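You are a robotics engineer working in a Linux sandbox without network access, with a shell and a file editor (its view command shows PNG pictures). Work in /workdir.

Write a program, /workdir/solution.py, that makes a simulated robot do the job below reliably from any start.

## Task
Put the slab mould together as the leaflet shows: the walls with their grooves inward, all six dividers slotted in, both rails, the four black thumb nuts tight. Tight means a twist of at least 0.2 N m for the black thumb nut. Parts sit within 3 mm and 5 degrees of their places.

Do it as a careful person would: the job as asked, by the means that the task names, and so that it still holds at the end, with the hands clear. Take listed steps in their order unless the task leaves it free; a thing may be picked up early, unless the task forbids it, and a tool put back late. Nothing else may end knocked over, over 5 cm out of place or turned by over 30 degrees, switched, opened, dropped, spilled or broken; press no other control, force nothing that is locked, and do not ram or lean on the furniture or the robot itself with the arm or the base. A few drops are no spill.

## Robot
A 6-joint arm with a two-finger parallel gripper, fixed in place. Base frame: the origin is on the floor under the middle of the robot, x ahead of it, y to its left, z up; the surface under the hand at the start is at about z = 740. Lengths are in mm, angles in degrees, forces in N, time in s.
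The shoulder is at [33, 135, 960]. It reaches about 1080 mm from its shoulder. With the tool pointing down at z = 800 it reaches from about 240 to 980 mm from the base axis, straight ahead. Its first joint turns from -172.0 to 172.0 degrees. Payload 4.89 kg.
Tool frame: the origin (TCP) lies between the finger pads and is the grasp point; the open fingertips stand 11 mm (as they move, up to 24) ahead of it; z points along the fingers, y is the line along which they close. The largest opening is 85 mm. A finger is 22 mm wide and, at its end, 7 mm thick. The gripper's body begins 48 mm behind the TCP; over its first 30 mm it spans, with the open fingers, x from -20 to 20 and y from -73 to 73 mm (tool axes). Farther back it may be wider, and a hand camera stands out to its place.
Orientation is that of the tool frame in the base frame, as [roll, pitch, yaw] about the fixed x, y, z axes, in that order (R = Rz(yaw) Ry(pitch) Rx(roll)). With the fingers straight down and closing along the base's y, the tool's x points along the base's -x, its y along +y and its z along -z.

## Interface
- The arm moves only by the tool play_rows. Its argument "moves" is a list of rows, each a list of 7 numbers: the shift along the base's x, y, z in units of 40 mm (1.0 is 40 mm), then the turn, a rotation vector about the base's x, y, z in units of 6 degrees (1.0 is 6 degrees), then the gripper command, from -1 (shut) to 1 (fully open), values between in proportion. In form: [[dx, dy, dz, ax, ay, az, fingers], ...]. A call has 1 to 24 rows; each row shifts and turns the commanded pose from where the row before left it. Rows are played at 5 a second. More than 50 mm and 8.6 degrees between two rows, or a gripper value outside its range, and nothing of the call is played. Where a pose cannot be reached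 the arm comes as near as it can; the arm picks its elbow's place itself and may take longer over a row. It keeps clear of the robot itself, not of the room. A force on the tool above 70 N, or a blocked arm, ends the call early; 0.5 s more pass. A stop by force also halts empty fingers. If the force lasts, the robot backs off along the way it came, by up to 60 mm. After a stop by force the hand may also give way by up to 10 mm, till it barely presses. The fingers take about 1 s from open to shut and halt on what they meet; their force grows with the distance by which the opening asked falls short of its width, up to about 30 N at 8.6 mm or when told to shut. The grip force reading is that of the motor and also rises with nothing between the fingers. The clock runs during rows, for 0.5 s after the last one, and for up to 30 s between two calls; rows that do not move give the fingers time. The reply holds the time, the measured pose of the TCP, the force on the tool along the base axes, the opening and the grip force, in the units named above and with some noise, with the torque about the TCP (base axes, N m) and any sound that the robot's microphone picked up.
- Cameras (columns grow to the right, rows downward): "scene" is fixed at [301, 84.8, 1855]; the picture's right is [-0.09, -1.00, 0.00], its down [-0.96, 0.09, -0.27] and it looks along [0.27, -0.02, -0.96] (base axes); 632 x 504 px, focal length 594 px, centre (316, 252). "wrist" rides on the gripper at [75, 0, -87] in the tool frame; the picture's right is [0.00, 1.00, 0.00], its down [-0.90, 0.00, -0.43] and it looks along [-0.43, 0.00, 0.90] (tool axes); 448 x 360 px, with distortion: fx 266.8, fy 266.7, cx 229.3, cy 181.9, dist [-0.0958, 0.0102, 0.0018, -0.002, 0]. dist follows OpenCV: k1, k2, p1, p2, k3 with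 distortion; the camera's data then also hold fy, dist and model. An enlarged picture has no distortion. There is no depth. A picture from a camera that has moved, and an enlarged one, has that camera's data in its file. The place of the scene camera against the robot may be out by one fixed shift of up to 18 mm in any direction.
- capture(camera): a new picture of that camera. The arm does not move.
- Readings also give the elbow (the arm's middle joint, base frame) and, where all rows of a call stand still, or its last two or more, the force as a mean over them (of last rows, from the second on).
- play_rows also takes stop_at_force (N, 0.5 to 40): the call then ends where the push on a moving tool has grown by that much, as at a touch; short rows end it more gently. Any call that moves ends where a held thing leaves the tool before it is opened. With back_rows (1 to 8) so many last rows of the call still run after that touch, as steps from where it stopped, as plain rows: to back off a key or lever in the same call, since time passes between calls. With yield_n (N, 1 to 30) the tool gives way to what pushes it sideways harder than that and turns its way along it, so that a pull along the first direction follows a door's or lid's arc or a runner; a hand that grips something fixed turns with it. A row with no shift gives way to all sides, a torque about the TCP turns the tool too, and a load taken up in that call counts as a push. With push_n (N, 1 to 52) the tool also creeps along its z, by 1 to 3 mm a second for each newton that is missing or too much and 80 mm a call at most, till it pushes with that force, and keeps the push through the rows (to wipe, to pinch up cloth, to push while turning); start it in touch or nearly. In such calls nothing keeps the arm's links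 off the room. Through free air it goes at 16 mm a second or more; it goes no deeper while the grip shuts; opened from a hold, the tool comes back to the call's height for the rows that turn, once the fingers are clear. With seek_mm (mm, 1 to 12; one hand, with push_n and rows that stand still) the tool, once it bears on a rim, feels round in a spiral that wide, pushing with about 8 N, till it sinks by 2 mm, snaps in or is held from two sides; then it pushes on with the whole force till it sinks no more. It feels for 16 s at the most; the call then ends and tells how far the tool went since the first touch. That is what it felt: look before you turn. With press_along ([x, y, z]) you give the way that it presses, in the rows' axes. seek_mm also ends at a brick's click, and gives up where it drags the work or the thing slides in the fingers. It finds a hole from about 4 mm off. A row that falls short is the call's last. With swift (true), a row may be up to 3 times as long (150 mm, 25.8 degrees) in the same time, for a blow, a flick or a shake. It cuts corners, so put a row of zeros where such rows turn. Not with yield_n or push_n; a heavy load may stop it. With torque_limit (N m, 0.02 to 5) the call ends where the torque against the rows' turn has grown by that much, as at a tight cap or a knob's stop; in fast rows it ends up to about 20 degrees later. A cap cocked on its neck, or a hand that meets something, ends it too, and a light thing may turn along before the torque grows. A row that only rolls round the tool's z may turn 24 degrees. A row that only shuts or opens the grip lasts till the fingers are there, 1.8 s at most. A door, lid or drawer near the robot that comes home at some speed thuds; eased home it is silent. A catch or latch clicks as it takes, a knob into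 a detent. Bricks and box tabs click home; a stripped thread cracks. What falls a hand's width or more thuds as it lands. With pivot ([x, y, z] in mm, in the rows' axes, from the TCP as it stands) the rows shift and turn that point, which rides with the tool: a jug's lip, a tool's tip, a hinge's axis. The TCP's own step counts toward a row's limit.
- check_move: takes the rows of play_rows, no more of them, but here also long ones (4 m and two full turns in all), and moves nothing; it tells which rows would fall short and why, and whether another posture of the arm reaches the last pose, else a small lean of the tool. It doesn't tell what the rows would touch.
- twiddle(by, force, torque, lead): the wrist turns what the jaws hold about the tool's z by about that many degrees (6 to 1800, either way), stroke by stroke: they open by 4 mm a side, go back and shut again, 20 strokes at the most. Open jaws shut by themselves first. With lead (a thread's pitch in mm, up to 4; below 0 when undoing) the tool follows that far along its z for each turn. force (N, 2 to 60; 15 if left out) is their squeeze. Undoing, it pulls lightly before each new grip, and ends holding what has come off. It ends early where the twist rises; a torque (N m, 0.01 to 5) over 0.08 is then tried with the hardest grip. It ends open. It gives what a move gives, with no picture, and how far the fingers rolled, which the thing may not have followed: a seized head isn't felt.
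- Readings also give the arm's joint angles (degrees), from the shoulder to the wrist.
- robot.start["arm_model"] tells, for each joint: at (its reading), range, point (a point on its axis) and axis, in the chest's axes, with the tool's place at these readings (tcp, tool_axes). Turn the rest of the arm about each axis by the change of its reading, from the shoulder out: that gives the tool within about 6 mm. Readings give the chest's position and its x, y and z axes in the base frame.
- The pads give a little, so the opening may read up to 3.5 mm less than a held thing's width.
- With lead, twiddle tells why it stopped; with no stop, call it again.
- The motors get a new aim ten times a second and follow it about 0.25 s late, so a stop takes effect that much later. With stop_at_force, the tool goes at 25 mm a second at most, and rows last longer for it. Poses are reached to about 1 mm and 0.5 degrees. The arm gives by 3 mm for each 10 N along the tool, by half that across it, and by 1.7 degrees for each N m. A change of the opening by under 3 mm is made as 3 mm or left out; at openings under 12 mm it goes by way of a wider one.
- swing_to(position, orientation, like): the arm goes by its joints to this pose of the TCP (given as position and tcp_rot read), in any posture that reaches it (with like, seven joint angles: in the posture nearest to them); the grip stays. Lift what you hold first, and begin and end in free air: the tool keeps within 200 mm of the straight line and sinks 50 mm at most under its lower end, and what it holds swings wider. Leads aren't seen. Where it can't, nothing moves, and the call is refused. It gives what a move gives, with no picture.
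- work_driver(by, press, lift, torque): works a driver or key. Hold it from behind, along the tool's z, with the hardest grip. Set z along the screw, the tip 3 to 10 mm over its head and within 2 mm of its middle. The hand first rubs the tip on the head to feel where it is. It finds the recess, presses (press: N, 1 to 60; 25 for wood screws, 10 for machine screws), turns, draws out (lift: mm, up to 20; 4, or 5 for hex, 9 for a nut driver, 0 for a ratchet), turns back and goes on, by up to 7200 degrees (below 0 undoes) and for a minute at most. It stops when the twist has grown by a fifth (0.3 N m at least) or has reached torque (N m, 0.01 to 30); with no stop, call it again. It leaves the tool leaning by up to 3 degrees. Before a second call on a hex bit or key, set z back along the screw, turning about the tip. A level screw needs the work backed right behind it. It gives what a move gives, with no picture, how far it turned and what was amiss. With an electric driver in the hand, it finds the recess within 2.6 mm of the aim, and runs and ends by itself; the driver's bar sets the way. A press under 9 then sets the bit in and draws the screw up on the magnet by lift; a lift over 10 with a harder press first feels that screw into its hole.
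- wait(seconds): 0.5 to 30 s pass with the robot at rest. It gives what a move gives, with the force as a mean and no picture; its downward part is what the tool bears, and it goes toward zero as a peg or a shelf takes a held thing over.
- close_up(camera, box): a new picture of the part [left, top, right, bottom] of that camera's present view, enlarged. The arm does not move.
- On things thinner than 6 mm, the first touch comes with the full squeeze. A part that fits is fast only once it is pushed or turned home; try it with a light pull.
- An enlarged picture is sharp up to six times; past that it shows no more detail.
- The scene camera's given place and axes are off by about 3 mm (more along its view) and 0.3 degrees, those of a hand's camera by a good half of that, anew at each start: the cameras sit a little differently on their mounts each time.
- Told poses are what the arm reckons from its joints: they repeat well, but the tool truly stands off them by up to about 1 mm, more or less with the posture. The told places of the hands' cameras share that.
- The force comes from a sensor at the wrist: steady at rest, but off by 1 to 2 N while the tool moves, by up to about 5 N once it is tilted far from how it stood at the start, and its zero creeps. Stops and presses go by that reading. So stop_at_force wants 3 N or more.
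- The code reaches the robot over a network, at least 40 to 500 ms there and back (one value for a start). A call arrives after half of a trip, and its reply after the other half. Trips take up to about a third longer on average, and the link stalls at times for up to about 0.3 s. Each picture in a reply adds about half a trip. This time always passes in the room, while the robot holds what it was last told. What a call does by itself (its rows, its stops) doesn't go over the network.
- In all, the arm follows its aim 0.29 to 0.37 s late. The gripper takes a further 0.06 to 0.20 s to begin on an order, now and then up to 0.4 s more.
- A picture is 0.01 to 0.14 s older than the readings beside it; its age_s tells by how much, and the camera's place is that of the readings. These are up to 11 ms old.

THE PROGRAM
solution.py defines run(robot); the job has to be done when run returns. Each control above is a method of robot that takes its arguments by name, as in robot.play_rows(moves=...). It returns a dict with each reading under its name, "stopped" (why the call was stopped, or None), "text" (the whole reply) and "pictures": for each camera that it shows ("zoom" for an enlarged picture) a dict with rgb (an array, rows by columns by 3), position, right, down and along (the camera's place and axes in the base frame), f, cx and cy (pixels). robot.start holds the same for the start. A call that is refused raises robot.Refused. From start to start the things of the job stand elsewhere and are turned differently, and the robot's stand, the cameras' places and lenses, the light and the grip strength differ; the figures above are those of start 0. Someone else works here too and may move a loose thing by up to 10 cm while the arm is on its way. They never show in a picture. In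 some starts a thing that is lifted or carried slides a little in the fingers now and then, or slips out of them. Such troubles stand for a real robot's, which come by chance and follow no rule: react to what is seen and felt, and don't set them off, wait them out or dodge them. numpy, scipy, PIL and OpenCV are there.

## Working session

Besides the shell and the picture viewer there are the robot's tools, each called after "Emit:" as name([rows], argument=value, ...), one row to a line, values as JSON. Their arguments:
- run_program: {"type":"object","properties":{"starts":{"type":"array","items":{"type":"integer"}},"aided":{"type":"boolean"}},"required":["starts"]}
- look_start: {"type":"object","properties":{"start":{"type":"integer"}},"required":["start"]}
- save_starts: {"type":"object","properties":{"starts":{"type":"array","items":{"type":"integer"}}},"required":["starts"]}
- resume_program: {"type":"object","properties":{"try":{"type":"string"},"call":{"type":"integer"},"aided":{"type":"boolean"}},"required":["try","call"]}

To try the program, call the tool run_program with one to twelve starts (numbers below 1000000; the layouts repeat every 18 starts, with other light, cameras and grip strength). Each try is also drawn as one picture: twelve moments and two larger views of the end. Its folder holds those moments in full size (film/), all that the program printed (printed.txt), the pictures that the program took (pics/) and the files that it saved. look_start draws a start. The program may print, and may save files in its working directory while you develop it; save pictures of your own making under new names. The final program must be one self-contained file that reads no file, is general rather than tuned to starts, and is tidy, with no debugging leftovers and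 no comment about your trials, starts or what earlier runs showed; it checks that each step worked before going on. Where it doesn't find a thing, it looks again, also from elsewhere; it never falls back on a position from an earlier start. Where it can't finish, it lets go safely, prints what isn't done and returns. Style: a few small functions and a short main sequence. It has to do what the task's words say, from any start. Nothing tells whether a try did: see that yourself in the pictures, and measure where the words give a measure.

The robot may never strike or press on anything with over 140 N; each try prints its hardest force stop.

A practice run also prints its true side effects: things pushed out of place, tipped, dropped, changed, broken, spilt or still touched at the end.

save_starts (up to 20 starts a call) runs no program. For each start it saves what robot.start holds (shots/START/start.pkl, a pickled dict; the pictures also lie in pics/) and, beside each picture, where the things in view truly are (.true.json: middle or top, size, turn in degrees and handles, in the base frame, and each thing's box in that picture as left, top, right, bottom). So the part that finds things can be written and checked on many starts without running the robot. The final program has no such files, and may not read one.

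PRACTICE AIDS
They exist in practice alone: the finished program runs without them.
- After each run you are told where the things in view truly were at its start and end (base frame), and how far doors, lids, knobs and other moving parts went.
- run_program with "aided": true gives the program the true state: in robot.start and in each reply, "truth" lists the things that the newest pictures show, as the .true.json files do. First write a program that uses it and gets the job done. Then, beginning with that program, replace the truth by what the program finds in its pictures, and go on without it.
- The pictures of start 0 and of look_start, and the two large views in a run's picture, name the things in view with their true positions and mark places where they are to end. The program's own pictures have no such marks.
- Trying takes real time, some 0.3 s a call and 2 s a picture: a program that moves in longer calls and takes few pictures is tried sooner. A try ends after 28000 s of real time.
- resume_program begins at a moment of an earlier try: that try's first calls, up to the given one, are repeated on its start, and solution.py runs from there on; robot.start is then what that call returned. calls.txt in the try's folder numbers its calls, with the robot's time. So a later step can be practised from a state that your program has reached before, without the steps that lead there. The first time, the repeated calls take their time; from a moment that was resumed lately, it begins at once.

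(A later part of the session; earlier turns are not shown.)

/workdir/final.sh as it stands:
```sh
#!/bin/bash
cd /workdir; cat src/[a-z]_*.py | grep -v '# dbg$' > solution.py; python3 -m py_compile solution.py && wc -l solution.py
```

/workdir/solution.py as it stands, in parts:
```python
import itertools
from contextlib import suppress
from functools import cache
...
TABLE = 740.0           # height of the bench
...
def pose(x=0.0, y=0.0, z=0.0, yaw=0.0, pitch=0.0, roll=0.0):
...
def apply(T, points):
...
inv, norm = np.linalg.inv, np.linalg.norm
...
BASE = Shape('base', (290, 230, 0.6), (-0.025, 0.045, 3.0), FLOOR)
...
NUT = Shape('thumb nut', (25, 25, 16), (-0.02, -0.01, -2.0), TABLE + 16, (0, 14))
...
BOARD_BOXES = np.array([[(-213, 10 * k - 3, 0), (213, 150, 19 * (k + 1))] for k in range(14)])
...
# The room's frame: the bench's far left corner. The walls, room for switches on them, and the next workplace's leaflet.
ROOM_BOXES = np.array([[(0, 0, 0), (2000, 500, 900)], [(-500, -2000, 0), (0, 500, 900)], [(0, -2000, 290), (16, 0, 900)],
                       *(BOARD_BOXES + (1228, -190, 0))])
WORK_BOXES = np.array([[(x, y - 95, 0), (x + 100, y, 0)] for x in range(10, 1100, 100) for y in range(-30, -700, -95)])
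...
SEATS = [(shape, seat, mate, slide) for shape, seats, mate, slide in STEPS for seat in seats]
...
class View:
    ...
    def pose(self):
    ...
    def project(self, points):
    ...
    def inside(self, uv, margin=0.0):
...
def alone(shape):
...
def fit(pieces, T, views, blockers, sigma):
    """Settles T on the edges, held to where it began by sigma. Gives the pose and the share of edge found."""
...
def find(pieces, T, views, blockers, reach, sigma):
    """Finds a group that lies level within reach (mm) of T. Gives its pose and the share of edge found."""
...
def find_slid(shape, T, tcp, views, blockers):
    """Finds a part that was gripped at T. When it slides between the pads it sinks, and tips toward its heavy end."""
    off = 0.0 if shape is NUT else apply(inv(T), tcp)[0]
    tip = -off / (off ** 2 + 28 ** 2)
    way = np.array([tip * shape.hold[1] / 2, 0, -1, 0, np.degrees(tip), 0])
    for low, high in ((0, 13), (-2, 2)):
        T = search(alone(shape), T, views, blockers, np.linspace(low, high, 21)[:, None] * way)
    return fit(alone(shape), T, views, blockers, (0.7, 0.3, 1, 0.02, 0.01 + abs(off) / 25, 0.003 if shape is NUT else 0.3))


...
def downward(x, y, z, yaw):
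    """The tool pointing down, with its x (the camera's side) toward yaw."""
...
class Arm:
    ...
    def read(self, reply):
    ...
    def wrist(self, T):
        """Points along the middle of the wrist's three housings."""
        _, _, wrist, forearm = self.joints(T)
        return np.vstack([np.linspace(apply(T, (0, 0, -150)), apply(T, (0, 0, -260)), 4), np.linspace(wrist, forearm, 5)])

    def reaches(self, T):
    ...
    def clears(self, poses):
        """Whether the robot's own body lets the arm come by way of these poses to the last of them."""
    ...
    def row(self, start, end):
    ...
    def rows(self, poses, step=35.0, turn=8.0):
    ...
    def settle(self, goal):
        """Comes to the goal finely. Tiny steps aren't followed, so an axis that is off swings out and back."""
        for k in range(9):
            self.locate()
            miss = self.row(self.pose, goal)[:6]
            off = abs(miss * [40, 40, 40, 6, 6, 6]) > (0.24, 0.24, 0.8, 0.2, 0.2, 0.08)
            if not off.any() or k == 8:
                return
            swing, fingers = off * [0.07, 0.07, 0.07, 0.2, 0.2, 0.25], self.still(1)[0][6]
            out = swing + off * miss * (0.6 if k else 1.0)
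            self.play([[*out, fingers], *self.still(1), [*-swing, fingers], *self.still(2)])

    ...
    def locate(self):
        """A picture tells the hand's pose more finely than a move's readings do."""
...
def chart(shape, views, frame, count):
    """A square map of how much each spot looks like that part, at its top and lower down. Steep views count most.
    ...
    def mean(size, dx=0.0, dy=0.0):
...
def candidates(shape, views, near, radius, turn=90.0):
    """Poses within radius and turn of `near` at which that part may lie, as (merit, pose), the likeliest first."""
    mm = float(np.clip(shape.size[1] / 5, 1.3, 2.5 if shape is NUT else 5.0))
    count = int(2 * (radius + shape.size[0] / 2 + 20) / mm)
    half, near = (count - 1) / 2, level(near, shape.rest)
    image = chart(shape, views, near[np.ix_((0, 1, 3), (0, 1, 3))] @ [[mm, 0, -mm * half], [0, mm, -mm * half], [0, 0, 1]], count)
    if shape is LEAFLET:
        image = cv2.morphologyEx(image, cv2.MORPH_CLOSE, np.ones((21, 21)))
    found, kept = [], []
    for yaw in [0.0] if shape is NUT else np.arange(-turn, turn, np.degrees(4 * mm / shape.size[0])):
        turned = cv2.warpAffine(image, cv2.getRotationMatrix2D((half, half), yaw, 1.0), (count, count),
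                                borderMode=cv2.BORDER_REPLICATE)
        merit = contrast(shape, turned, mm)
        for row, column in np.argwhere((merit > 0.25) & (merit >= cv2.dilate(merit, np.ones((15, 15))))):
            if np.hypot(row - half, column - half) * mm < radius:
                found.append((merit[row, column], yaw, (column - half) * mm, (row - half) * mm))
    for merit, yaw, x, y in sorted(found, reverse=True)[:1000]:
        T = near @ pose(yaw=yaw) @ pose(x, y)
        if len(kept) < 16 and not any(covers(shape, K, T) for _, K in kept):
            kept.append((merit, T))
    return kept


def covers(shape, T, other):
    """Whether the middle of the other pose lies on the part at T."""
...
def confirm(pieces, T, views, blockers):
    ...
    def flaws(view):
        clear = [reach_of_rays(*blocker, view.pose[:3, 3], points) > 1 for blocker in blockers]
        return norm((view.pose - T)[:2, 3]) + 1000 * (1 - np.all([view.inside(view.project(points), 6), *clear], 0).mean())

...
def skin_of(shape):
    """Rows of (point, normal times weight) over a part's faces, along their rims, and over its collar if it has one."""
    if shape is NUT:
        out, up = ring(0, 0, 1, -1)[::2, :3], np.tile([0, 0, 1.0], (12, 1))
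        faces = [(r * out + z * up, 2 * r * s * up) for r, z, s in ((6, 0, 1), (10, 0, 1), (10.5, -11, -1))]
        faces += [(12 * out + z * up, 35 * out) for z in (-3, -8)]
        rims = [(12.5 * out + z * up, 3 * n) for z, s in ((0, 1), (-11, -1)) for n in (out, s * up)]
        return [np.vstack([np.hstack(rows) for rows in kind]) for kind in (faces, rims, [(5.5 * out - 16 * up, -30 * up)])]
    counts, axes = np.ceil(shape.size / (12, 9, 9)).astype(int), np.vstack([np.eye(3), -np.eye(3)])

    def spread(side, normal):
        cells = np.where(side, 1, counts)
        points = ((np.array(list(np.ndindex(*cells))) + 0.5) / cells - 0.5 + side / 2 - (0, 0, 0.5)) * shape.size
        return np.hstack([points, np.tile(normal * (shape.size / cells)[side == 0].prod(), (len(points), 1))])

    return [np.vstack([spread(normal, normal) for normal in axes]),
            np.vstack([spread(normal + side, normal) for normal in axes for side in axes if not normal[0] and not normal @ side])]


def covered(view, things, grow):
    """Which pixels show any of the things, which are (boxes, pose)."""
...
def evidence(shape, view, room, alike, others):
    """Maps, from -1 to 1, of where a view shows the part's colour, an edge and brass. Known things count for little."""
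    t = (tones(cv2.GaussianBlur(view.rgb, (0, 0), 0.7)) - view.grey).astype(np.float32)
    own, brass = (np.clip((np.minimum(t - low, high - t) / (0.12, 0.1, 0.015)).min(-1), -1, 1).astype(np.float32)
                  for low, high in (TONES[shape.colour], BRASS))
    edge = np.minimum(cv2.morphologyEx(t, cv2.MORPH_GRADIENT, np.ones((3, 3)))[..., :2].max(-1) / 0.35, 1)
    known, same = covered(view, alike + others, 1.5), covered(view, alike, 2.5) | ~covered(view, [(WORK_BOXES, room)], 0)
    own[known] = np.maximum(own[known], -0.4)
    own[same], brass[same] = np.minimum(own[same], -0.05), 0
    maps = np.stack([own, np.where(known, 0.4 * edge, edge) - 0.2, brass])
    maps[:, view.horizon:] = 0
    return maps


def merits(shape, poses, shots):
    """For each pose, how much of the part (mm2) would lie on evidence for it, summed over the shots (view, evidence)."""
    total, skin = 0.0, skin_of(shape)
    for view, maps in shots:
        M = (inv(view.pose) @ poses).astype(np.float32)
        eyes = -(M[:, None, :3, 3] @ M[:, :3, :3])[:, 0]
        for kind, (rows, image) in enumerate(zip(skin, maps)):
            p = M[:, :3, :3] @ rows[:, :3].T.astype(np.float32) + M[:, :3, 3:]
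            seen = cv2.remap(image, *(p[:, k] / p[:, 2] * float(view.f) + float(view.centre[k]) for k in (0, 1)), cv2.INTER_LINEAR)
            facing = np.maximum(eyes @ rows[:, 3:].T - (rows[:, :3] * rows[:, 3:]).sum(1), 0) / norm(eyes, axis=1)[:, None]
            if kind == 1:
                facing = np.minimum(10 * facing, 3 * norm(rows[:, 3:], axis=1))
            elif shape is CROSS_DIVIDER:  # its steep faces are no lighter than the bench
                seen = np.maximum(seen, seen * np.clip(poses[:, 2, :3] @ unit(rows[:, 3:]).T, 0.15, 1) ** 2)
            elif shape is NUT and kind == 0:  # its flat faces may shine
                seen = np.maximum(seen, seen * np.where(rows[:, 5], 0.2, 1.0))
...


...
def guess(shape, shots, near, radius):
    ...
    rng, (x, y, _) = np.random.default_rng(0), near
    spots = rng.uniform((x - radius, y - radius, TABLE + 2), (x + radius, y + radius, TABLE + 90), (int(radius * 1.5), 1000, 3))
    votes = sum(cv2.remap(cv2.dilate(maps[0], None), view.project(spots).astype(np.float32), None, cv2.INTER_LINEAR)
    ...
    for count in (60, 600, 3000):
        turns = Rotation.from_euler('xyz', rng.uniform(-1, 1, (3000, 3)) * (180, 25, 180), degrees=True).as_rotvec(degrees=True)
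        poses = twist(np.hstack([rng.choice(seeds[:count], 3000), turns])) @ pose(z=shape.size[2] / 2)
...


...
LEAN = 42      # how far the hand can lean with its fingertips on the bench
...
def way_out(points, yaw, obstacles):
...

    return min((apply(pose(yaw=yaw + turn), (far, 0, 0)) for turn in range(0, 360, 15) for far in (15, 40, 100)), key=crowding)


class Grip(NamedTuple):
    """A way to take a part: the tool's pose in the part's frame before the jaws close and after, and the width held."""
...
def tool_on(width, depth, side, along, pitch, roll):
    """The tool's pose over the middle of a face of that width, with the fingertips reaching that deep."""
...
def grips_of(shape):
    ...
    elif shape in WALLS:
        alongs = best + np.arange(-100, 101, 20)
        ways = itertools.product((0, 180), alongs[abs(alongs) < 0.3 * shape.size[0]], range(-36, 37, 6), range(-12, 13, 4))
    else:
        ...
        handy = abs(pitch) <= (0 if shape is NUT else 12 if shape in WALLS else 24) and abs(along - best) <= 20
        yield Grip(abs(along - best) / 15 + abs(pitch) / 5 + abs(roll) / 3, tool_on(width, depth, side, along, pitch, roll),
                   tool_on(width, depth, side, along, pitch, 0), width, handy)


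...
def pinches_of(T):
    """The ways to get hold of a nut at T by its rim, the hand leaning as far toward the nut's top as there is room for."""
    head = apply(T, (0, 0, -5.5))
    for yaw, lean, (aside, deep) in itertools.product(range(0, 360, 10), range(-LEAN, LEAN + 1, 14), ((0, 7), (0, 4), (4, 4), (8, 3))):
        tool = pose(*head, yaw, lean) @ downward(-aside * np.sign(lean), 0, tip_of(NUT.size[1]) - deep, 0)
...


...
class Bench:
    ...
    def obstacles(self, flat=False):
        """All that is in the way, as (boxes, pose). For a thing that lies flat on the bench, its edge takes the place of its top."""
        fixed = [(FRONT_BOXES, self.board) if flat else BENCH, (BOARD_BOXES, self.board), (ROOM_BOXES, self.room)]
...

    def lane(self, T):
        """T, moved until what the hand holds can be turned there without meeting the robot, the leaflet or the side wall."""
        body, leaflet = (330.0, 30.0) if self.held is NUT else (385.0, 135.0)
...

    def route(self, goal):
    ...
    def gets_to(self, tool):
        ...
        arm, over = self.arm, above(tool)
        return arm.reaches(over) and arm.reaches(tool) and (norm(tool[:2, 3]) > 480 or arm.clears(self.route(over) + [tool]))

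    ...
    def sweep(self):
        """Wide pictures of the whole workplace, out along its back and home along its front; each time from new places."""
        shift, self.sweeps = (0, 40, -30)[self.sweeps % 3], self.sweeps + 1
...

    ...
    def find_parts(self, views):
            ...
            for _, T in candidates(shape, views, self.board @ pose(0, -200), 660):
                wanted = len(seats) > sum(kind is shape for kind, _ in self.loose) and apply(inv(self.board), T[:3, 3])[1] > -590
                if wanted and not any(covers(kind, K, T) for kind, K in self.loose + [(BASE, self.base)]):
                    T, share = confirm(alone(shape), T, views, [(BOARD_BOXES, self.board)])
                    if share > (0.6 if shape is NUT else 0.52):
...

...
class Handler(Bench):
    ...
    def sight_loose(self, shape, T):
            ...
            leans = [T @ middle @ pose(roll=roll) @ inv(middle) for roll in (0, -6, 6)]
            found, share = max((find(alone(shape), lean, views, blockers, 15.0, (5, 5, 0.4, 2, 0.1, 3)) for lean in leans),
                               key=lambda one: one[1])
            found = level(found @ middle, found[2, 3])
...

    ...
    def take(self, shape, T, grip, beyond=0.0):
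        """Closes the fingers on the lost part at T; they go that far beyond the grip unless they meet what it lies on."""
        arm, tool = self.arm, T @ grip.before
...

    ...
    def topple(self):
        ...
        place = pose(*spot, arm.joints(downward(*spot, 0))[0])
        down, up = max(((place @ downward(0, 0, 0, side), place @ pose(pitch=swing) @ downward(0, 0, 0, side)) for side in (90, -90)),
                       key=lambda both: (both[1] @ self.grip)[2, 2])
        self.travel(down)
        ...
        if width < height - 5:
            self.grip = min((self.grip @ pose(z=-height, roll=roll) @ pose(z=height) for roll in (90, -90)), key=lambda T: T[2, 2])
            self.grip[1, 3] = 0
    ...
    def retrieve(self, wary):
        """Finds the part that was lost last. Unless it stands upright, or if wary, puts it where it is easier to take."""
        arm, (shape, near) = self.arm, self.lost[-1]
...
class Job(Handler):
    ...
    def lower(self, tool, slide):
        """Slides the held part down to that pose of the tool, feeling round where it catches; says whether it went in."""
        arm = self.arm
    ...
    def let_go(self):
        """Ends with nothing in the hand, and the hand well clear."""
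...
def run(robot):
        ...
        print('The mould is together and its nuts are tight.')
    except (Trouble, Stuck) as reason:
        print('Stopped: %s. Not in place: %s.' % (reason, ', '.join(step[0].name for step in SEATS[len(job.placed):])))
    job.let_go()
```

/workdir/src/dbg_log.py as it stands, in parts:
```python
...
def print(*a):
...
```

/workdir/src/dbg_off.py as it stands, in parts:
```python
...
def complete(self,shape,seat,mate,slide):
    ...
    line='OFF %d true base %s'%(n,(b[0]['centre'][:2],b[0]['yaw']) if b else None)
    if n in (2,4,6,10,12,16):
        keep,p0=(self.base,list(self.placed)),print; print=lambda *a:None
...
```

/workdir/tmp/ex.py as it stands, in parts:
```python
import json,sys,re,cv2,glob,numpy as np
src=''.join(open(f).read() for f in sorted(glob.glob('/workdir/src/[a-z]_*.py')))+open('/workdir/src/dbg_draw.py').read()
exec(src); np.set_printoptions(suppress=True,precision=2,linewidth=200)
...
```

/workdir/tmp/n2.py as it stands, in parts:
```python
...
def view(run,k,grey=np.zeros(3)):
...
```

```bash
cd /workdir; cp -r src bak/src_035; cat > tmp/tidy.py <<'E'
import glob
F={f:open(f).read() for f in glob.glob('/workdir/src/[a-z]_*.py')}
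def sub(a,b):
    hit=[f for f in F if a in F[f]]; assert len(hit)==1 and F[hit[0]].count(a)==1,(a,hit); F[hit[0]]=F[hit[0]].replace(a,b)
sub('import itertools\n','''"""Puts the slab mould together: long walls, end walls, long dividers, cross dividers, rails, thumb nuts.

The hand camera finds the parts by their colour and fits their outlines. Each part is measured again in the fingers,
lowered into its seat by feel and checked with a touch on its top. One that slips or is moved is looked for and
stood up again. Lengths are in mm, angles in degrees, and poses are 4 x 4 matrices in the robot's base frame.
"""
import itertools
''')
sub('''ROOM_BOXES = np.array([[(0, 0, 0), (2000, 500, 900)], [(-500, -2000, 0), (0, 500, 900)], [(0, -2000, 290), (16, 0, 900)],
                       *(BOARD_BOXES + (1228, -190, 0))])''','''ROOM_BOXES = np.array([[(0, 0, 0), (2000, 500, 900)], [(-500, -2000, 0), (0, 500, 900)],
                       [(0, -2000, 290), (16, 0, 900)], *(BOARD_BOXES + (1228, -190, 0))])''')
sub('''    return fit(alone(shape), T, views, blockers, (0.7, 0.3, 1, 0.02, 0.01 + abs(off) / 25, 0.003 if shape is NUT else 0.3))''',
'''    sigma = 0.7, 0.3, 1, 0.02, 0.01 + abs(off) / 25, 0.003 if shape is NUT else 0.3
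    return fit(alone(shape), T, views, blockers, sigma)''')
sub('''        return np.vstack([np.linspace(apply(T, (0, 0, -150)), apply(T, (0, 0, -260)), 4), np.linspace(wrist, forearm, 5)])''',
'''        return np.vstack([apply(T, np.linspace((0, 0, -150), (0, 0, -260), 4)), np.linspace(wrist, forearm, 5)])''')
sub('''    image = chart(shape, views, near[np.ix_((0, 1, 3), (0, 1, 3))] @ [[mm, 0, -mm * half], [0, mm, -mm * half], [0, 0, 1]], count)''',
'''    frame = near[np.ix_((0, 1, 3), (0, 1, 3))] @ [[mm, 0, -mm * half], [0, mm, -mm * half], [0, 0, 1]]
    image = chart(shape, views, frame, count)''')
sub('''        return norm((view.pose - T)[:2, 3]) + 1000 * (1 - np.all([view.inside(view.project(points), 6), *clear], 0).mean())''',
'''        shown = np.all([view.inside(view.project(points), 6), *clear], 0)
        return norm((view.pose - T)[:2, 3]) + 1000 * (1 - shown.mean())''')
sub('''        return [np.vstack([np.hstack(rows) for rows in kind]) for kind in (faces, rims, [(5.5 * out - 16 * up, -30 * up)])]''',
'''        collar = [(5.5 * out - 16 * up, -30 * up)]
        return [np.vstack([np.hstack(rows) for rows in kind]) for kind in (faces, rims, collar)]''')
sub('''    return [np.vstack([spread(normal, normal) for normal in axes]),
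            np.vstack([spread(normal + side, normal) for normal in axes for side in axes if not normal[0] and not normal @ side])]''',
'''    rims = [spread(normal + side, normal) for normal in axes for side in axes if not normal[0] and not normal @ side]
    return [np.vstack([spread(normal, normal) for normal in axes]), np.vstack(rims)]''')
sub('''    known, same = covered(view, alike + others, 1.5), covered(view, alike, 2.5) | ~covered(view, [(WORK_BOXES, room)], 0)''',
'''    known = covered(view, alike + others, 1.5)
    same = covered(view, alike, 2.5) | ~covered(view, [(WORK_BOXES, room)], 0)''')
sub('''For each pose, how much of the part (mm2) would lie on evidence for it, summed over the shots (view, evidence).''',
'''For each pose, how much of the part (mm2) would lie on evidence for it, over all shots (view, evidence).''')
sub('''            seen = cv2.remap(image, *(p[:, k] / p[:, 2] * float(view.f) + float(view.centre[k]) for k in (0, 1)), cv2.INTER_LINEAR)
            facing = np.maximum(eyes @ rows[:, 3:].T - (rows[:, :3] * rows[:, 3:]).sum(1), 0) / norm(eyes, axis=1)[:, None]''',
'''            u, v = (p[:, k] / p[:, 2] * float(view.f) + float(view.centre[k]) for k in (0, 1))
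            seen = cv2.remap(image, u, v, cv2.INTER_LINEAR)
            ahead = eyes @ rows[:, 3:].T - (rows[:, :3] * rows[:, 3:]).sum(1)
            facing = np.maximum(ahead, 0) / norm(eyes, axis=1)[:, None]''')
sub('''    spots = rng.uniform((x - radius, y - radius, TABLE + 2), (x + radius, y + radius, TABLE + 90), (int(radius * 1.5), 1000, 3))''',
'''    low, high = (x - radius, y - radius, TABLE + 2), (x + radius, y + radius, TABLE + 90)
    spots = rng.uniform(low, high, (int(radius * 1.5), 1000, 3))''')
sub('''        turns = Rotation.from_euler('xyz', rng.uniform(-1, 1, (3000, 3)) * (180, 25, 180), degrees=True).as_rotvec(degrees=True)''',
'''        angles = rng.uniform(-1, 1, (3000, 3)) * (180, 25, 180)
        turns = Rotation.from_euler('xyz', angles, degrees=True).as_rotvec(degrees=True)''')
sub('''    return min((apply(pose(yaw=yaw + turn), (far, 0, 0)) for turn in range(0, 360, 15) for far in (15, 40, 100)), key=crowding)''',
'''    shifts = [apply(pose(yaw=yaw + turn), (far, 0, 0)) for turn in range(0, 360, 15) for far in (15, 40, 100)]
    return min(shifts, key=crowding)''')
sub('''        alongs = best + np.arange(-100, 101, 20)
        ways = itertools.product((0, 180), alongs[abs(alongs) < 0.3 * shape.size[0]], range(-36, 37, 6), range(-12, 13, 4))''',
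'''        alongs = [along for along in range(best - 100, best + 101, 20) if abs(along) < 0.3 * shape.size[0]]
        ways = itertools.product((0, 180), alongs, range(-36, 37, 6), range(-12, 13, 4))''')
sub('''        yield Grip(abs(along - best) / 15 + abs(pitch) / 5 + abs(roll) / 3, tool_on(width, depth, side, along, pitch, roll),
                   tool_on(width, depth, side, along, pitch, 0), width, handy)''',
'''        before, after = (tool_on(width, depth, side, along, pitch, turn) for turn in (roll, 0))
        yield Grip(abs(along - best) / 15 + abs(pitch) / 5 + abs(roll) / 3, before, after, width, handy)''')
sub('''The ways to get hold of a nut at T by its rim, the hand leaning as far toward the nut's top as there is room for.''',
'''The ways to get hold of a nut at T by its rim; it is best if the hand leans toward the nut's top.''')
sub('''    head = apply(T, (0, 0, -5.5))
    for yaw, lean, (aside, deep) in itertools.product(range(0, 360, 10), range(-LEAN, LEAN + 1, 14), ((0, 7), (0, 4), (4, 4), (8, 3))):''',
'''    head, reaches = apply(T, (0, 0, -5.5)), ((0, 7), (0, 4), (4, 4), (8, 3))
    for yaw, lean, (aside, deep) in itertools.product(range(0, 360, 10), range(-LEAN, LEAN + 1, 14), reaches):''')
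sub('''All that is in the way, as (boxes, pose). For a thing that lies flat on the bench, its edge takes the place of its top.''',
'''All that is in the way, as (boxes, pose). For a thing flat on the bench, the bench's edge replaces its top.''')
sub('''T, moved until what the hand holds can be turned there without meeting the robot, the leaflet or the side wall.''',
'''T, moved until what the hand holds can turn there clear of the robot, the leaflet and the side wall.''')
sub('''        return arm.reaches(over) and arm.reaches(tool) and (norm(tool[:2, 3]) > 480 or arm.clears(self.route(over) + [tool]))''',
'''        if not (arm.reaches(over) and arm.reaches(tool)):
            return False
        return norm(tool[:2, 3]) > 480 or arm.clears(self.route(over) + [tool])''')
sub('''Wide pictures of the whole workplace, out along its back and home along its front; each time from new places.''',
'''Wide pictures of the workplace, out along its back and home along its front; each time from new places.''')
sub('''                wanted = len(seats) > sum(kind is shape for kind, _ in self.loose) and apply(inv(self.board), T[:3, 3])[1] > -590
                if wanted and not any(covers(kind, K, T) for kind, K in self.loose + [(BASE, self.base)]):''',
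'''                wanted = len(seats) > sum(kind is shape for kind, _ in self.loose)
                on_bench = apply(inv(self.board), T[:3, 3])[1] > -590
                if wanted and on_bench and not any(covers(kind, K, T) for kind, K in self.loose + [(BASE, self.base)]):''')
sub('''            found, share = max((find(alone(shape), lean, views, blockers, 15.0, (5, 5, 0.4, 2, 0.1, 3)) for lean in leans),
                               key=lambda one: one[1])''','''            fits = [find(alone(shape), lean, views, blockers, 15.0, (5, 5, 0.4, 2, 0.1, 3)) for lean in leans]
            found, share = max(fits, key=lambda one: one[1])''')
sub('''Closes the fingers on the lost part at T; they go that far beyond the grip unless they meet what it lies on.''',
'''Closes the fingers on the lost part at T. They go that far beyond the grip, or down to what it lies on.''')
sub('''        down, up = max(((place @ downward(0, 0, 0, side), place @ pose(pitch=swing) @ downward(0, 0, 0, side)) for side in (90, -90)),
                       key=lambda both: (both[1] @ self.grip)[2, 2])''',
'''        ways = [[place @ pose(pitch=pitch) @ downward(0, 0, 0, side) for pitch in (0, swing)] for side in (90, -90)]
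        down, up = max(ways, key=lambda way: (way[1] @ self.grip)[2, 2])''')
sub('''            self.grip = min((self.grip @ pose(z=-height, roll=roll) @ pose(z=height) for roll in (90, -90)), key=lambda T: T[2, 2])''',
'''            falls = [self.grip @ pose(z=-height, roll=roll) @ pose(z=height) for roll in (90, -90)]
            self.grip = min(falls, key=lambda T: T[2, 2])''')
sub('''Finds the part that was lost last. Unless it stands upright, or if wary, puts it where it is easier to take.''',
'''Finds the part lost last. Unless it stands upright, or if wary, puts it where it is easier to take.''')
sub('''Slides the held part down to that pose of the tool, feeling round where it catches; says whether it went in.''',
'''Slides the held part down to that tool pose, feeling round where it catches; says whether it went in.''')
sub('''        for k in range(9):
            self.locate()
            miss = self.row(self.pose, goal)[:6]
            off = abs(miss * [40, 40, 40, 6, 6, 6]) > (0.24, 0.24, 0.8, 0.2, 0.2, 0.08)
            if not off.any() or k == 8:''','''        for k in itertools.count():
            self.locate()
            miss = self.row(self.pose, goal)[:6]
            off = abs(miss * [40, 40, 40, 6, 6, 6]) > (0.24, 0.24, 0.8, 0.2, 0.2, 0.08)
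            if not off.any() or k == 8:''')
sub('''    except (Trouble, Stuck) as reason:
        print('Stopped: %s. Not in place: %s.' % (reason, ', '.join(step[0].name for step in SEATS[len(job.placed):])))
    job.let_go()''','''    except (Trouble, Stuck) as reason:
        print('Stopped: %s. Not in place: %s.' % (reason, ', '.join(step[0].name for step in SEATS[len(job.placed):])))
    finally:
        job.let_go()''')
for f in F: open(f,'w').write(F[f])
E
python3 tmp/tidy.py && ./final.sh && awk 'length>120 {print FNR": "$0}' solution.py; grep -n "  # " solution.py | cut -c1-170; sed -n '/^def run/,$p' solution.py
```

```text
1500 solution.py
959:         """All that is in the way, as (boxes, pose). For a thing flat on the bench, the bench's edge replaces its top."""
17:TABLE = 740.0           # height of the bench
18:FLOOR = TABLE + 19.5    # height of the mould's floor
163:FRONT_BOXES = np.array([[(-2000, -2000, 0), (2000, -560, 50)]])  # where the bench ends
741:            elif shape is CROSS_DIVIDER:  # its steep faces are no lighter than the bench
743:            elif shape is NUT and kind == 0:  # its flat faces may shine
802:CARRY = 905.0  # height of the TCP on its way: what it holds then clears the studs
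803:LEAN = 42      # how far the hand can lean with its fingertips on the bench
886:        rolls = [0] if quarter % 2 or upward > 0.96 else range(-24, 25, 12)  # a twist would wedge it in a rack
1135:            if attempt < 2:  # shade in the cells is as black as a nut, and what the fingers keep missing isn't there
1215:        if shape in DIVIDERS and share < 0.9:  # it may lean, and its rack may have shifted
1300:        if loosen:  # it finds its feet between the fingers, which then steady it by its top
def run(robot):
    job = Job(robot)
    try:
        job.survey()
        for step in SEATS:
            job.complete(*step)
        print('The mould is together and its nuts are tight.')
    except (Trouble, Stuck) as reason:
        print('Stopped: %s. Not in place: %s.' % (reason, ', '.join(step[0].name for step in SEATS[len(job.placed):])))
    finally:
        job.let_go()
```

```bash
cd /workdir; python3 - <<'E'
def sub(f,a,b):
    s=open(f).read(); assert s.count(a)==1,(f,a,s.count(a)); open(f,'w').write(s.replace(a,b))
sub('src/h_job.py','''    except (Trouble, Stuck) as reason:
        print('Stopped''','''    except Exception as reason:
        print('Stopped''')
sub('src/h_job.py','''    finally:
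        job.let_go()''','''    job.let_go()''')
sub('src/f_bench.py',"For a thing flat on the bench, the bench's edge replaces its top.","For what lies flat, the bench's edge replaces its top.")
E
./final.sh; awk 'length>120' solution.py; cp solution.py bak/solution_036.py; ./build.sh src/dbg_draw.py src/dbg_log.py src/dbg_inject.py src/dbg_off.py; sed -i 's/if n in (2,4,6,10,12,16)/if n in (16,)/' solution.py; python3 -c "import ast;ast.parse(open('solution.py').read())"
```

```text
1499 solution.py
1652 solution.py
```

Emit:
run_program(starts=[165,170,168,172,173,175,176,177], aided=true)

```text
start 165: the program ran to its end; ended at 5772 s after 2033 calls; force stops 0; side effects: none; picture: runs/036_start165/film.png
truly, at the start (base frame, mm): slab mould base middle [480.0, -217.0, 784.0], turned 144.0 degrees; long wall middle [702.0, -23.0, 762.0], turned -170.0 degrees; end wall middle [668.0, -431.0, 762.0], turned -144.0 degrees; long divider middle [394.0, -534.0, 769.0], turned -134.0 degrees; clamp rail middle [933.0, -83.0, 756.0], turned -138.0 degrees; long wall middle [882.0, -39.0, 762.0], turned 44.0 degrees; end wall middle [607.0, -757.0, 762.0], turned 114.0 degrees; long divider middle [418.0, -557.0, 769.0], turned -134.0 degrees; clamp rail middle [969.0, -123.0, 756.0], turned -138.0 degrees; cross divider middle [296.0, -440.0, 769.0], turned -134.0 degrees; cross divider middle [320.0, -463.0, 769.0], turned -134.0 degrees; cross divider middle [345.0, -487.0, 769.0], turned -134.0 degrees; cross divider middle [369.0, -510.0, 769.0], turned -134.0 degrees; black thumb nut middle [877.0, -271.0, 748.0], turned -180.0 degrees; black thumb nut middle [810.0, -232.0, 748.0], turned -137.0 degrees; black thumb nut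 middle [954.0, -229.0, 748.0], turned 88.0 degrees
truly, at the end (base frame, mm): slab mould base middle [480.0, -217.0, 784.0], turned 144.0 degrees; long wall middle [534.0, -143.0, 782.0], turned -36.0 degrees; end wall middle [573.0, -286.0, 782.0], turned -126.0 degrees; long divider middle [495.0, -195.0, 782.0], turned -36.0 degrees; clamp rail middle [573.0, -287.0, 809.0], turned 54.0 degrees; long wall middle [425.0, -290.0, 782.0], turned 144.0 degrees; end wall middle [386.0, -148.0, 782.0], turned 54.0 degrees; long divider middle [464.0, -239.0, 782.0], turned -36.0 degrees; clamp rail middle [386.0, -148.0, 809.0], turned 54.0 degrees; cross divider middle [497.0, -230.0, 782.0], turned -126.0 degrees; cross divider middle [461.0, -204.0, 782.0], turned -126.0 degrees; cross divider middle [533.0, -256.0, 782.0], turned -126.0 degrees; cross divider middle [426.0, -178.0, 782.0], turned -126.0 degrees; black thumb nut middle [628.0, -210.0, 822.0], turned 161.0 degrees; black thumb nut middle [331.0, -223.0, 822.0], turned 176.0 degrees; black thumb nut middle [441.0, -73.0, 822.0], turned -91.0 degrees
The mould is together and its nuts are tight.

start 170: the program ran to its end; ended at 2592 s after 1028 calls; force stops 0; side effects: none; picture: runs/036_start170/film.png
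truly, at the start (base frame, mm): slab mould base middle [417.0, -188.0, 784.0], turned -6.0 degrees; long wall middle [357.0, 265.0, 762.0], turned 142.0 degrees; end wall middle [342.0, -477.0, 762.0], turned 136.0 degrees; long divider middle [639.0, -441.0, 769.0], turned -94.0 degrees; clamp rail middle [645.0, 121.0, 756.0], turned -89.0 degrees; long wall middle [507.0, 111.0, 762.0], turned 94.0 degrees; end wall middle [882.0, -374.0, 762.0], turned -3.0 degrees; long divider middle [673.0, -443.0, 769.0], turned -94.0 degrees; clamp rail middle [699.0, 122.0, 756.0], turned -89.0 degrees; cross divider middle [503.0, -432.0, 769.0], turned -94.0 degrees; cross divider middle [537.0, -434.0, 769.0], turned -94.0 degrees; cross divider middle [571.0, -436.0, 769.0], turned -94.0 degrees; cross divider middle [605.0, -439.0, 769.0], turned -94.0 degrees; black thumb nut middle [693.0, 426.0, 748.0], turned -128.0 degrees; black thumb nut middle [871.0, 209.0, 748.0], turned 171.0 degrees; black thumb nut middle [758.0, 169.0, 748.0], turned -71.0 degrees
truly, at the end (base frame, mm): slab mould base middle [417.0, -187.0, 784.0], turned -6.0 degrees; long wall middle [427.0, -95.0, 782.0], turned -6.0 degrees; end wall middle [302.0, -176.0, 782.0], turned 84.0 degrees; long divider middle [420.0, -161.0, 782.0], turned 174.0 degrees; clamp rail middle [302.0, -175.0, 809.0], turned -96.0 degrees; long wall middle [409.0, -278.0, 782.0], turned 174.0 degrees; end wall middle [533.0, -200.0, 782.0], turned -96.0 degrees; long divider middle [414.0, -215.0, 782.0], turned -6.0 degrees; clamp rail middle [532.0, -199.0, 809.0], turned -96.0 degrees; cross divider middle [483.0, -195.0, 782.0], turned 83.0 degrees; cross divider middle [395.0, -186.0, 782.0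], turned -97.0 degrees; cross divider middle [439.0, -190.0, 782.0], turned -97.0 degrees; cross divider middle [351.0, -181.0, 782.0], turned -97.0 degrees; black thumb nut middle [311.0, -82.0, 822.0], turned -16.0 degrees; black thumb nut middle [523.0, -291.0, 822.0], turned 93.0 degrees; black thumb nut middle [292.0, -268.0, 822.0], turned -172.0 degrees
The mould is together and its nuts are tight.

start 168: the program ran to its end; ended at 2218 s after 1058 calls; force stops 0; side effects: none; picture: runs/036_start168/film.png
truly, at the start (base frame, mm): slab mould base middle [606.0, -152.0, 784.0], turned 93.0 degrees; long wall middle [316.0, 45.0, 762.0], turned -116.0 degrees; end wall middle [709.0, -439.0, 762.0], turned -88.0 degrees; long divider middle [611.0, -452.0, 769.0], turned -100.0 degrees; clamp rail middle [652.0, 134.0, 756.0], turned -72.0 degrees; long wall middle [550.0, 184.0, 762.0], turned 81.0 degrees; end wall middle [878.0, -484.0, 762.0], turned 153.0 degrees; long divider middle [644.0, -458.0, 769.0], turned -100.0 degrees; clamp rail middle [704.0, 150.0, 756.0], turned -72.0 degrees; cross divider middle [477.0, -428.0, 769.0], turned -100.0 degrees; cross divider middle [511.0, -434.0, 769.0], turned -100.0 degrees; cross divider middle [544.0, -440.0, 769.0], turned -100.0 degrees; cross divider middle [578.0, -446.0, 769.0], turned -100.0 degrees; black thumb nut middle [850.0, 200.0, 748.0], turned 1.0 degrees; black thumb nut middle [678.0, 305.0, 748.0], turned 95.0 degrees; black thumb nut middle [753.0, 289.0, 748.0], turned 130.0 degrees
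truly, at the end (base frame, mm): slab mould base middle [604.0, -151.0, 784.0], turned 93.0 degrees; long wall middle [695.0, -146.0, 782.0], turned -87.0 degrees; end wall middle [600.0, -34.0, 782.0], turned 2.0 degrees; long divider middle [578.0, -151.0, 782.0], turned -87.0 degrees; clamp rail middle [600.0, -36.0, 809.0], turned 3.0 degrees; long wall middle [513.0, -154.0, 782.0], turned 93.0 degrees; end wall middle [610.0, -267.0, 782.0], turned -178.0 degrees; long divider middle [632.0, -150.0, 782.0], turned -87.0 degrees; clamp rail middle [610.0, -266.0, 809.0], turned 3.0 degrees; cross divider middle [609.0, -216.0, 782.0], turned 1.0 degrees; cross divider middle [602.0, -84.0, 782.0], turned 1.0 degrees; cross divider middle [604.0, -128.0, 782.0], turned 1.0 degrees; cross divider middle [607.0, -172.0, 782.0], turned 1.0 degrees; black thumb nut middle [703.0, -262.0, 822.0], turned -62.0 degrees; black thumb nut middle [516.0, -271.0, 822.0], turned 1.0 degrees; black thumb nut middle [692.0, -31.0, 822.0], turned 69.0 degrees
The mould is together and its nuts are tight.

start 172: the program ran to its end; ended at 2675 s after 1101 calls; force stops 0; side effects: none; picture: runs/036_start172/film.png
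truly, at the start (base frame, mm): slab mould base middle [620.0, -68.0, 784.0], turned -81.0 degrees; long wall middle [549.0, 307.0, 762.0], turned -95.0 degrees; end wall middle [704.0, -343.0, 762.0], turned -71.0 degrees; long divider middle [536.0, -367.0, 769.0], turned -96.0 degrees; clamp rail middle [627.0, 267.0, 756.0], turned -96.0 degrees; long wall middle [379.0, 107.0, 762.0], turned 89.0 degrees; end wall middle [860.0, -341.0, 762.0], turned -159.0 degrees; long divider middle [570.0, -370.0, 769.0], turned -96.0 degrees; clamp rail middle [680.0, 261.0, 756.0], turned -96.0 degrees; cross divider middle [401.0, -353.0, 769.0], turned -96.0 degrees; cross divider middle [434.0, -356.0, 769.0], turned -96.0 degrees; cross divider middle [468.0, -360.0, 769.0], turned -96.0 degrees; cross divider middle [502.0, -363.0, 769.0], turned -96.0 degrees; black thumb nut middle [632.0, 407.0, 748.0], turned 114.0 degrees; black thumb nut middle [833.0, 261.0, 748.0], turned -78.0 degrees; black thumb nut middle [648.0, 463.0, 748.0], turned -95.0 degrees
truly, at the end (base frame, mm): slab mould base middle [619.0, -67.0, 784.0], turned -81.0 degrees; long wall middle [709.0, -54.0, 782.0], turned -81.0 degrees; end wall middle [601.0, 47.0, 782.0], turned 9.0 degrees; long divider middle [646.0, -63.0, 782.0], turned -81.0 degrees; clamp rail middle [637.0, -182.0, 809.0], turned -171.0 degrees; long wall middle [529.0, -82.0, 782.0], turned -81.0 degrees; end wall middle [637.0, -182.0, 782.0], turned -171.0 degrees; long divider middle [592.0, -71.0, 782.0], turned -81.0 degrees; clamp rail middle [601.0, 47.0, 809.0], turned -171.0 degrees; cross divider middle [629.0, -132.0, 782.0], turned 8.0 degrees; cross divider middle [609.0, -1.0, 782.0], turned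 8.0 degrees; cross divider middle [623.0, -89.0, 782.0], turned 8.0 degrees; cross divider middle [616.0, -45.0, 782.0], turned 8.0 degrees; black thumb nut middle [509.0, 33.0, 822.0], turned 22.0 degrees; black thumb nut middle [729.0, -168.0, 822.0], turned -174.0 degrees; black thumb nut middle [694.0, 62.0, 822.0], turned 76.0 degrees
The mould is together and its nuts are tight.

start 173: the program ran to its end; ended at 6028 s after 2303 calls; force stops 2, the hardest at 70 N; side effects: slab rail is still touched; slab base is still touched; picture: runs/036_start173/film.png
truly, at the start (base frame, mm): slab mould base middle [619.0, 143.0, 784.0], turned -179.0 degrees; long wall middle [416.0, 471.0, 762.0], turned -39.0 degrees; end wall middle [790.0, -137.0, 762.0], turned -92.0 degrees; long divider middle [627.0, -135.0, 769.0], turned -85.0 degrees; clamp rail middle [648.0, 475.0, 756.0], turned -78.0 degrees; long wall middle [577.0, 501.0, 762.0], turned 90.0 degrees; end wall middle [935.0, -144.0, 762.0], turned -25.0 degrees; long divider middle [660.0, -132.0, 769.0], turned -85.0 degrees; clamp rail middle [701.0, 486.0, 756.0], turned -78.0 degrees; cross divider middle [491.0, -148.0, 769.0], turned -85.0 degrees; cross divider middle [525.0, -145.0, 769.0], turned -85.0 degrees; cross divider middle [559.0, -141.0, 769.0], turned -85.0 degrees; cross divider middle [593.0, -138.0, 769.0], turned -85.0 degrees; black thumb nut middle [808.0, 574.0, 748.0], turned 69.0 degrees; black thumb nut middle [680.0, 319.0, 748.0], turned 70.0 degrees; black thumb nut middle [618.0, 312.0, 748.0], turned -9.0 degrees
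truly, at the end (base frame, mm): slab mould base middle [617.0, 143.0, 784.0], turned -179.0 degrees; long wall middle [617.0, 52.0, 782.0], turned -180.0 degrees; end wall middle [732.0, 145.0, 782.0], turned -90.0 degrees; long divider middle [615.0, 171.0, 782.0], turned 1.0 degrees; clamp rail middle [732.0, 144.0, 809.0], turned 91.0 degrees; long wall middle [615.0, 234.0, 782.0], turned 1.0 degrees; end wall middle [500.0, 143.0, 782.0], turned 91.0 degrees; long divider middle [616.0, 118.0, 782.0], turned 1.0 degrees; clamp rail middle [501.0, 141.0, 809.0], turned 91.0 degrees; cross divider middle [550.0, 143.0, 782.0], turned -89.0 degrees; cross divider middle [682.0, 145.0, 782.0], turned -89.0 degrees; cross divider middle [594.0, 144.0, 782.0], turned -89.0 degrees; cross divider middle [638.0, 144.0, 782.0], turned 91.0 degrees; black thumb nut middle [808.0, 574.0, 748.0], turned 69.0 degrees; black thumb nut middle [680.0, 319.0, 748.0], turned 70.0 degrees; black thumb nut middle [618.0, 312.0, 748.0], turned -9.0 degrees
solution.py:736: RuntimeWarning: divide by zero encountered in divide
  u, v = (p[:, k] / p[:, 2] * float(view.f) + float(view.centre[k]) for k in (0, 1))
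Stopped: the thumb nut will not go into its place. Not in place: thumb nut, thumb nut, thumb nut, thumb nut.

start 175: the program ran to its end; ended at 2194 s after 956 calls; force stops 0; side effects: none; picture: runs/036_start175/film.png
truly, at the start (base frame, mm): slab mould base middle [590.0, -15.0, 784.0], turned -173.0 degrees; long wall middle [496.0, 290.0, 762.0], turned -72.0 degrees; end wall middle [754.0, -258.0, 762.0], turned -78.0 degrees; long divider middle [652.0, -333.0, 769.0], turned -101.0 degrees; clamp rail middle [666.0, 322.0, 756.0], turned -97.0 degrees; long wall middle [585.0, 347.0, 762.0], turned 92.0 degrees; end wall middle [872.0, -351.0, 762.0], turned -44.0 degrees; long divider middle [685.0, -339.0, 769.0], turned -101.0 degrees; clamp rail middle [720.0, 316.0, 756.0], turned -97.0 degrees; cross divider middle [519.0, -306.0, 769.0], turned -101.0 degrees; cross divider middle [552.0, -313.0, 769.0], turned -101.0 degrees; cross divider middle [585.0, -319.0, 769.0], turned -101.0 degrees; cross divider middle [619.0, -326.0, 769.0], turned -101.0 degrees; black thumb nut middle [754.0, 158.0, 748.0], turned 34.0 degrees; black thumb nut middle [836.0, 207.0, 748.0], turned -36.0 degrees; black thumb nut middle [869.0, 271.0, 748.0], turned -135.0 degrees
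truly, at the end (base frame, mm): slab mould base middle [588.0, -14.0, 784.0], turned -173.0 degrees; long wall middle [578.0, 77.0, 782.0], turned 7.0 degrees; end wall middle [703.0, 0.0, 782.0], turned -83.0 degrees; long divider middle [586.0, 13.0, 782.0], turned 7.0 degrees; clamp rail middle [704.0, -1.0, 809.0], turned 97.0 degrees; long wall middle [599.0, -104.0, 782.0], turned -173.0 degrees; end wall middle [473.0, -27.0, 782.0], turned 97.0 degrees; long divider middle [592.0, -41.0, 782.0], turned 7.0 degrees; clamp rail middle [473.0, -28.0, 809.0], turned 97.0 degrees; cross divider middle [611.0, -12.0, 782.0], turned -83.0 degrees; cross divider middle [567.0, -17.0, 782.0], turned -83.0 degrees; cross divider middle [654.0, -7.0, 782.0], turned -83.0 degrees; cross divider middle [523.0, -22.0, 782.0], turned -83.0 degrees; black thumb nut middle [693.0, 93.0, 822.0], turned 2.0 degrees; black thumb nut middle [462.0, 65.0, 822.0], turned 175.0 degrees; black thumb nut middle [715.0, -93.0, 822.0], turned 162.0 degrees
The mould is together and its nuts are tight.

start 176: the program ran to its end; ended at 2362 s after 1063 calls; force stops 0; side effects: none; picture: runs/036_start176/film.png
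truly, at the start (base frame, mm): slab mould base middle [597.0, -174.0, 784.0], turned -88.0 degrees; long wall middle [405.0, 119.0, 762.0], turned 130.0 degrees; end wall middle [775.0, -213.0, 762.0], turned 95.0 degrees; long divider middle [642.0, -480.0, 769.0], turned -56.0 degrees; clamp rail middle [636.0, 105.0, 756.0], turned -83.0 degrees; long wall middle [557.0, 183.0, 762.0], turned 92.0 degrees; end wall middle [857.0, -489.0, 762.0], turned 25.0 degrees; long divider middle [671.0, -462.0, 769.0], turned -56.0 degrees; clamp rail middle [690.0, 112.0, 756.0], turned -83.0 degrees; cross divider middle [529.0, -556.0, 769.0], turned -56.0 degrees; cross divider middle [557.0, -537.0, 769.0], turned -56.0 degrees; cross divider middle [586.0, -518.0, 769.0], turned -56.0 degrees; cross divider middle [614.0, -499.0, 769.0], turned -56.0 degrees; black thumb nut middle [772.0, -79.0, 748.0], turned 121.0 degrees; black thumb nut middle [789.0, 49.0, 748.0], turned -94.0 degrees; black thumb nut middle [552.0, 6.0, 748.0], turned -5.0 degrees
truly, at the end (base frame, mm): slab mould base middle [595.0, -173.0, 784.0], turned -88.0 degrees; long wall middle [504.0, -176.0, 782.0], turned 92.0 degrees; end wall middle [592.0, -58.0, 782.0], turned 2.0 degrees; long divider middle [568.0, -174.0, 782.0], turned -88.0 degrees; clamp rail middle [592.0, -58.0, 809.0], turned 2.0 degrees; long wall middle [686.0, -171.0, 782.0], turned -88.0 degrees; end wall middle [598.0, -290.0, 782.0], turned -178.0 degrees; long divider middle [622.0, -173.0, 782.0], turned -88.0 degrees; clamp rail middle [599.0, -290.0, 809.0], turned -178.0 degrees; cross divider middle [597.0, -239.0, 782.0], turned 2.0 degrees; cross divider middle [593.0, -108.0, 782.0], turned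 2.0 degrees; cross divider middle [596.0, -195.0, 782.0], turned -178.0 degrees; cross divider middle [594.0, -152.0, 782.0], turned 2.0 degrees; black thumb nut middle [498.0, -61.0, 822.0], turned 77.0 degrees; black thumb nut middle [506.0, -293.0, 822.0], turned -168.0 degrees; black thumb nut middle [693.0, -286.0, 822.0], turned 1.0 degrees
The mould is together and its nuts are tight.

start 177: the program ran to its end; ended at 2746 s after 1110 calls; force stops 0; side effects: none; picture: runs/036_start177/film.png
truly, at the start (base frame, mm): slab mould base middle [514.0, -182.0, 784.0], turned -179.0 degrees; long wall middle [520.0, 100.0, 762.0], turned 123.0 degrees; end wall middle [818.0, -430.0, 762.0], turned 94.0 degrees; long divider middle [605.0, -545.0, 769.0], turned -102.0 degrees; clamp rail middle [717.0, 117.0, 756.0], turned -89.0 degrees; long wall middle [658.0, 115.0, 762.0], turned 88.0 degrees; end wall middle [754.0, -143.0, 762.0], turned -63.0 degrees; long divider middle [638.0, -552.0, 769.0], turned -102.0 degrees; clamp rail middle [771.0, 118.0, 756.0], turned -89.0 degrees; cross divider middle [472.0, -516.0, 769.0], turned -102.0 degrees; cross divider middle [505.0, -523.0, 769.0], turned -102.0 degrees; cross divider middle [538.0, -531.0, 769.0], turned -102.0 degrees; cross divider middle [572.0, -538.0, 769.0], turned -102.0 degrees; black thumb nut middle [964.0, 134.0, 748.0], turned -163.0 degrees; black thumb nut middle [854.0, 65.0, 748.0], turned 173.0 degrees; black thumb nut middle [910.0, 51.0, 748.0], turned -141.0 degrees
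truly, at the end (base frame, mm): slab mould base middle [512.0, -181.0, 784.0], turned -179.0 degrees; long wall middle [512.0, -90.0, 782.0], turned 1.0 degrees; end wall middle [396.0, -183.0, 782.0], turned 90.0 degrees; long divider middle [512.0, -155.0, 782.0], turned 1.0 degrees; clamp rail middle [628.0, -180.0, 809.0], turned 91.0 degrees; long wall middle [513.0, -272.0, 782.0], turned -179.0 degrees; end wall middle [629.0, -180.0, 782.0], turned -89.0 degrees; long divider middle [513.0, -209.0, 782.0], turned -179.0 degrees; clamp rail middle [397.0, -183.0, 809.0], turned -89.0 degrees; cross divider middle [535.0, -182.0, 782.0], turned -89.0 degrees; cross divider middle [491.0, -182.0, 782.0], turned -89.0 degrees; cross divider middle [578.0, -181.0, 782.0], turned -89.0 degrees; cross divider middle [446.0, -183.0, 782.0], turned -89.0 degrees; black thumb nut middle [630.0, -273.0, 822.0], turned -53.0 degrees; black thumb nut middle [398.0, -276.0, 822.0], turned 101.0 degrees; black thumb nut middle [627.0, -86.0, 822.0], turned -4.0 degrees
The mould is together and its nuts are tight.
```

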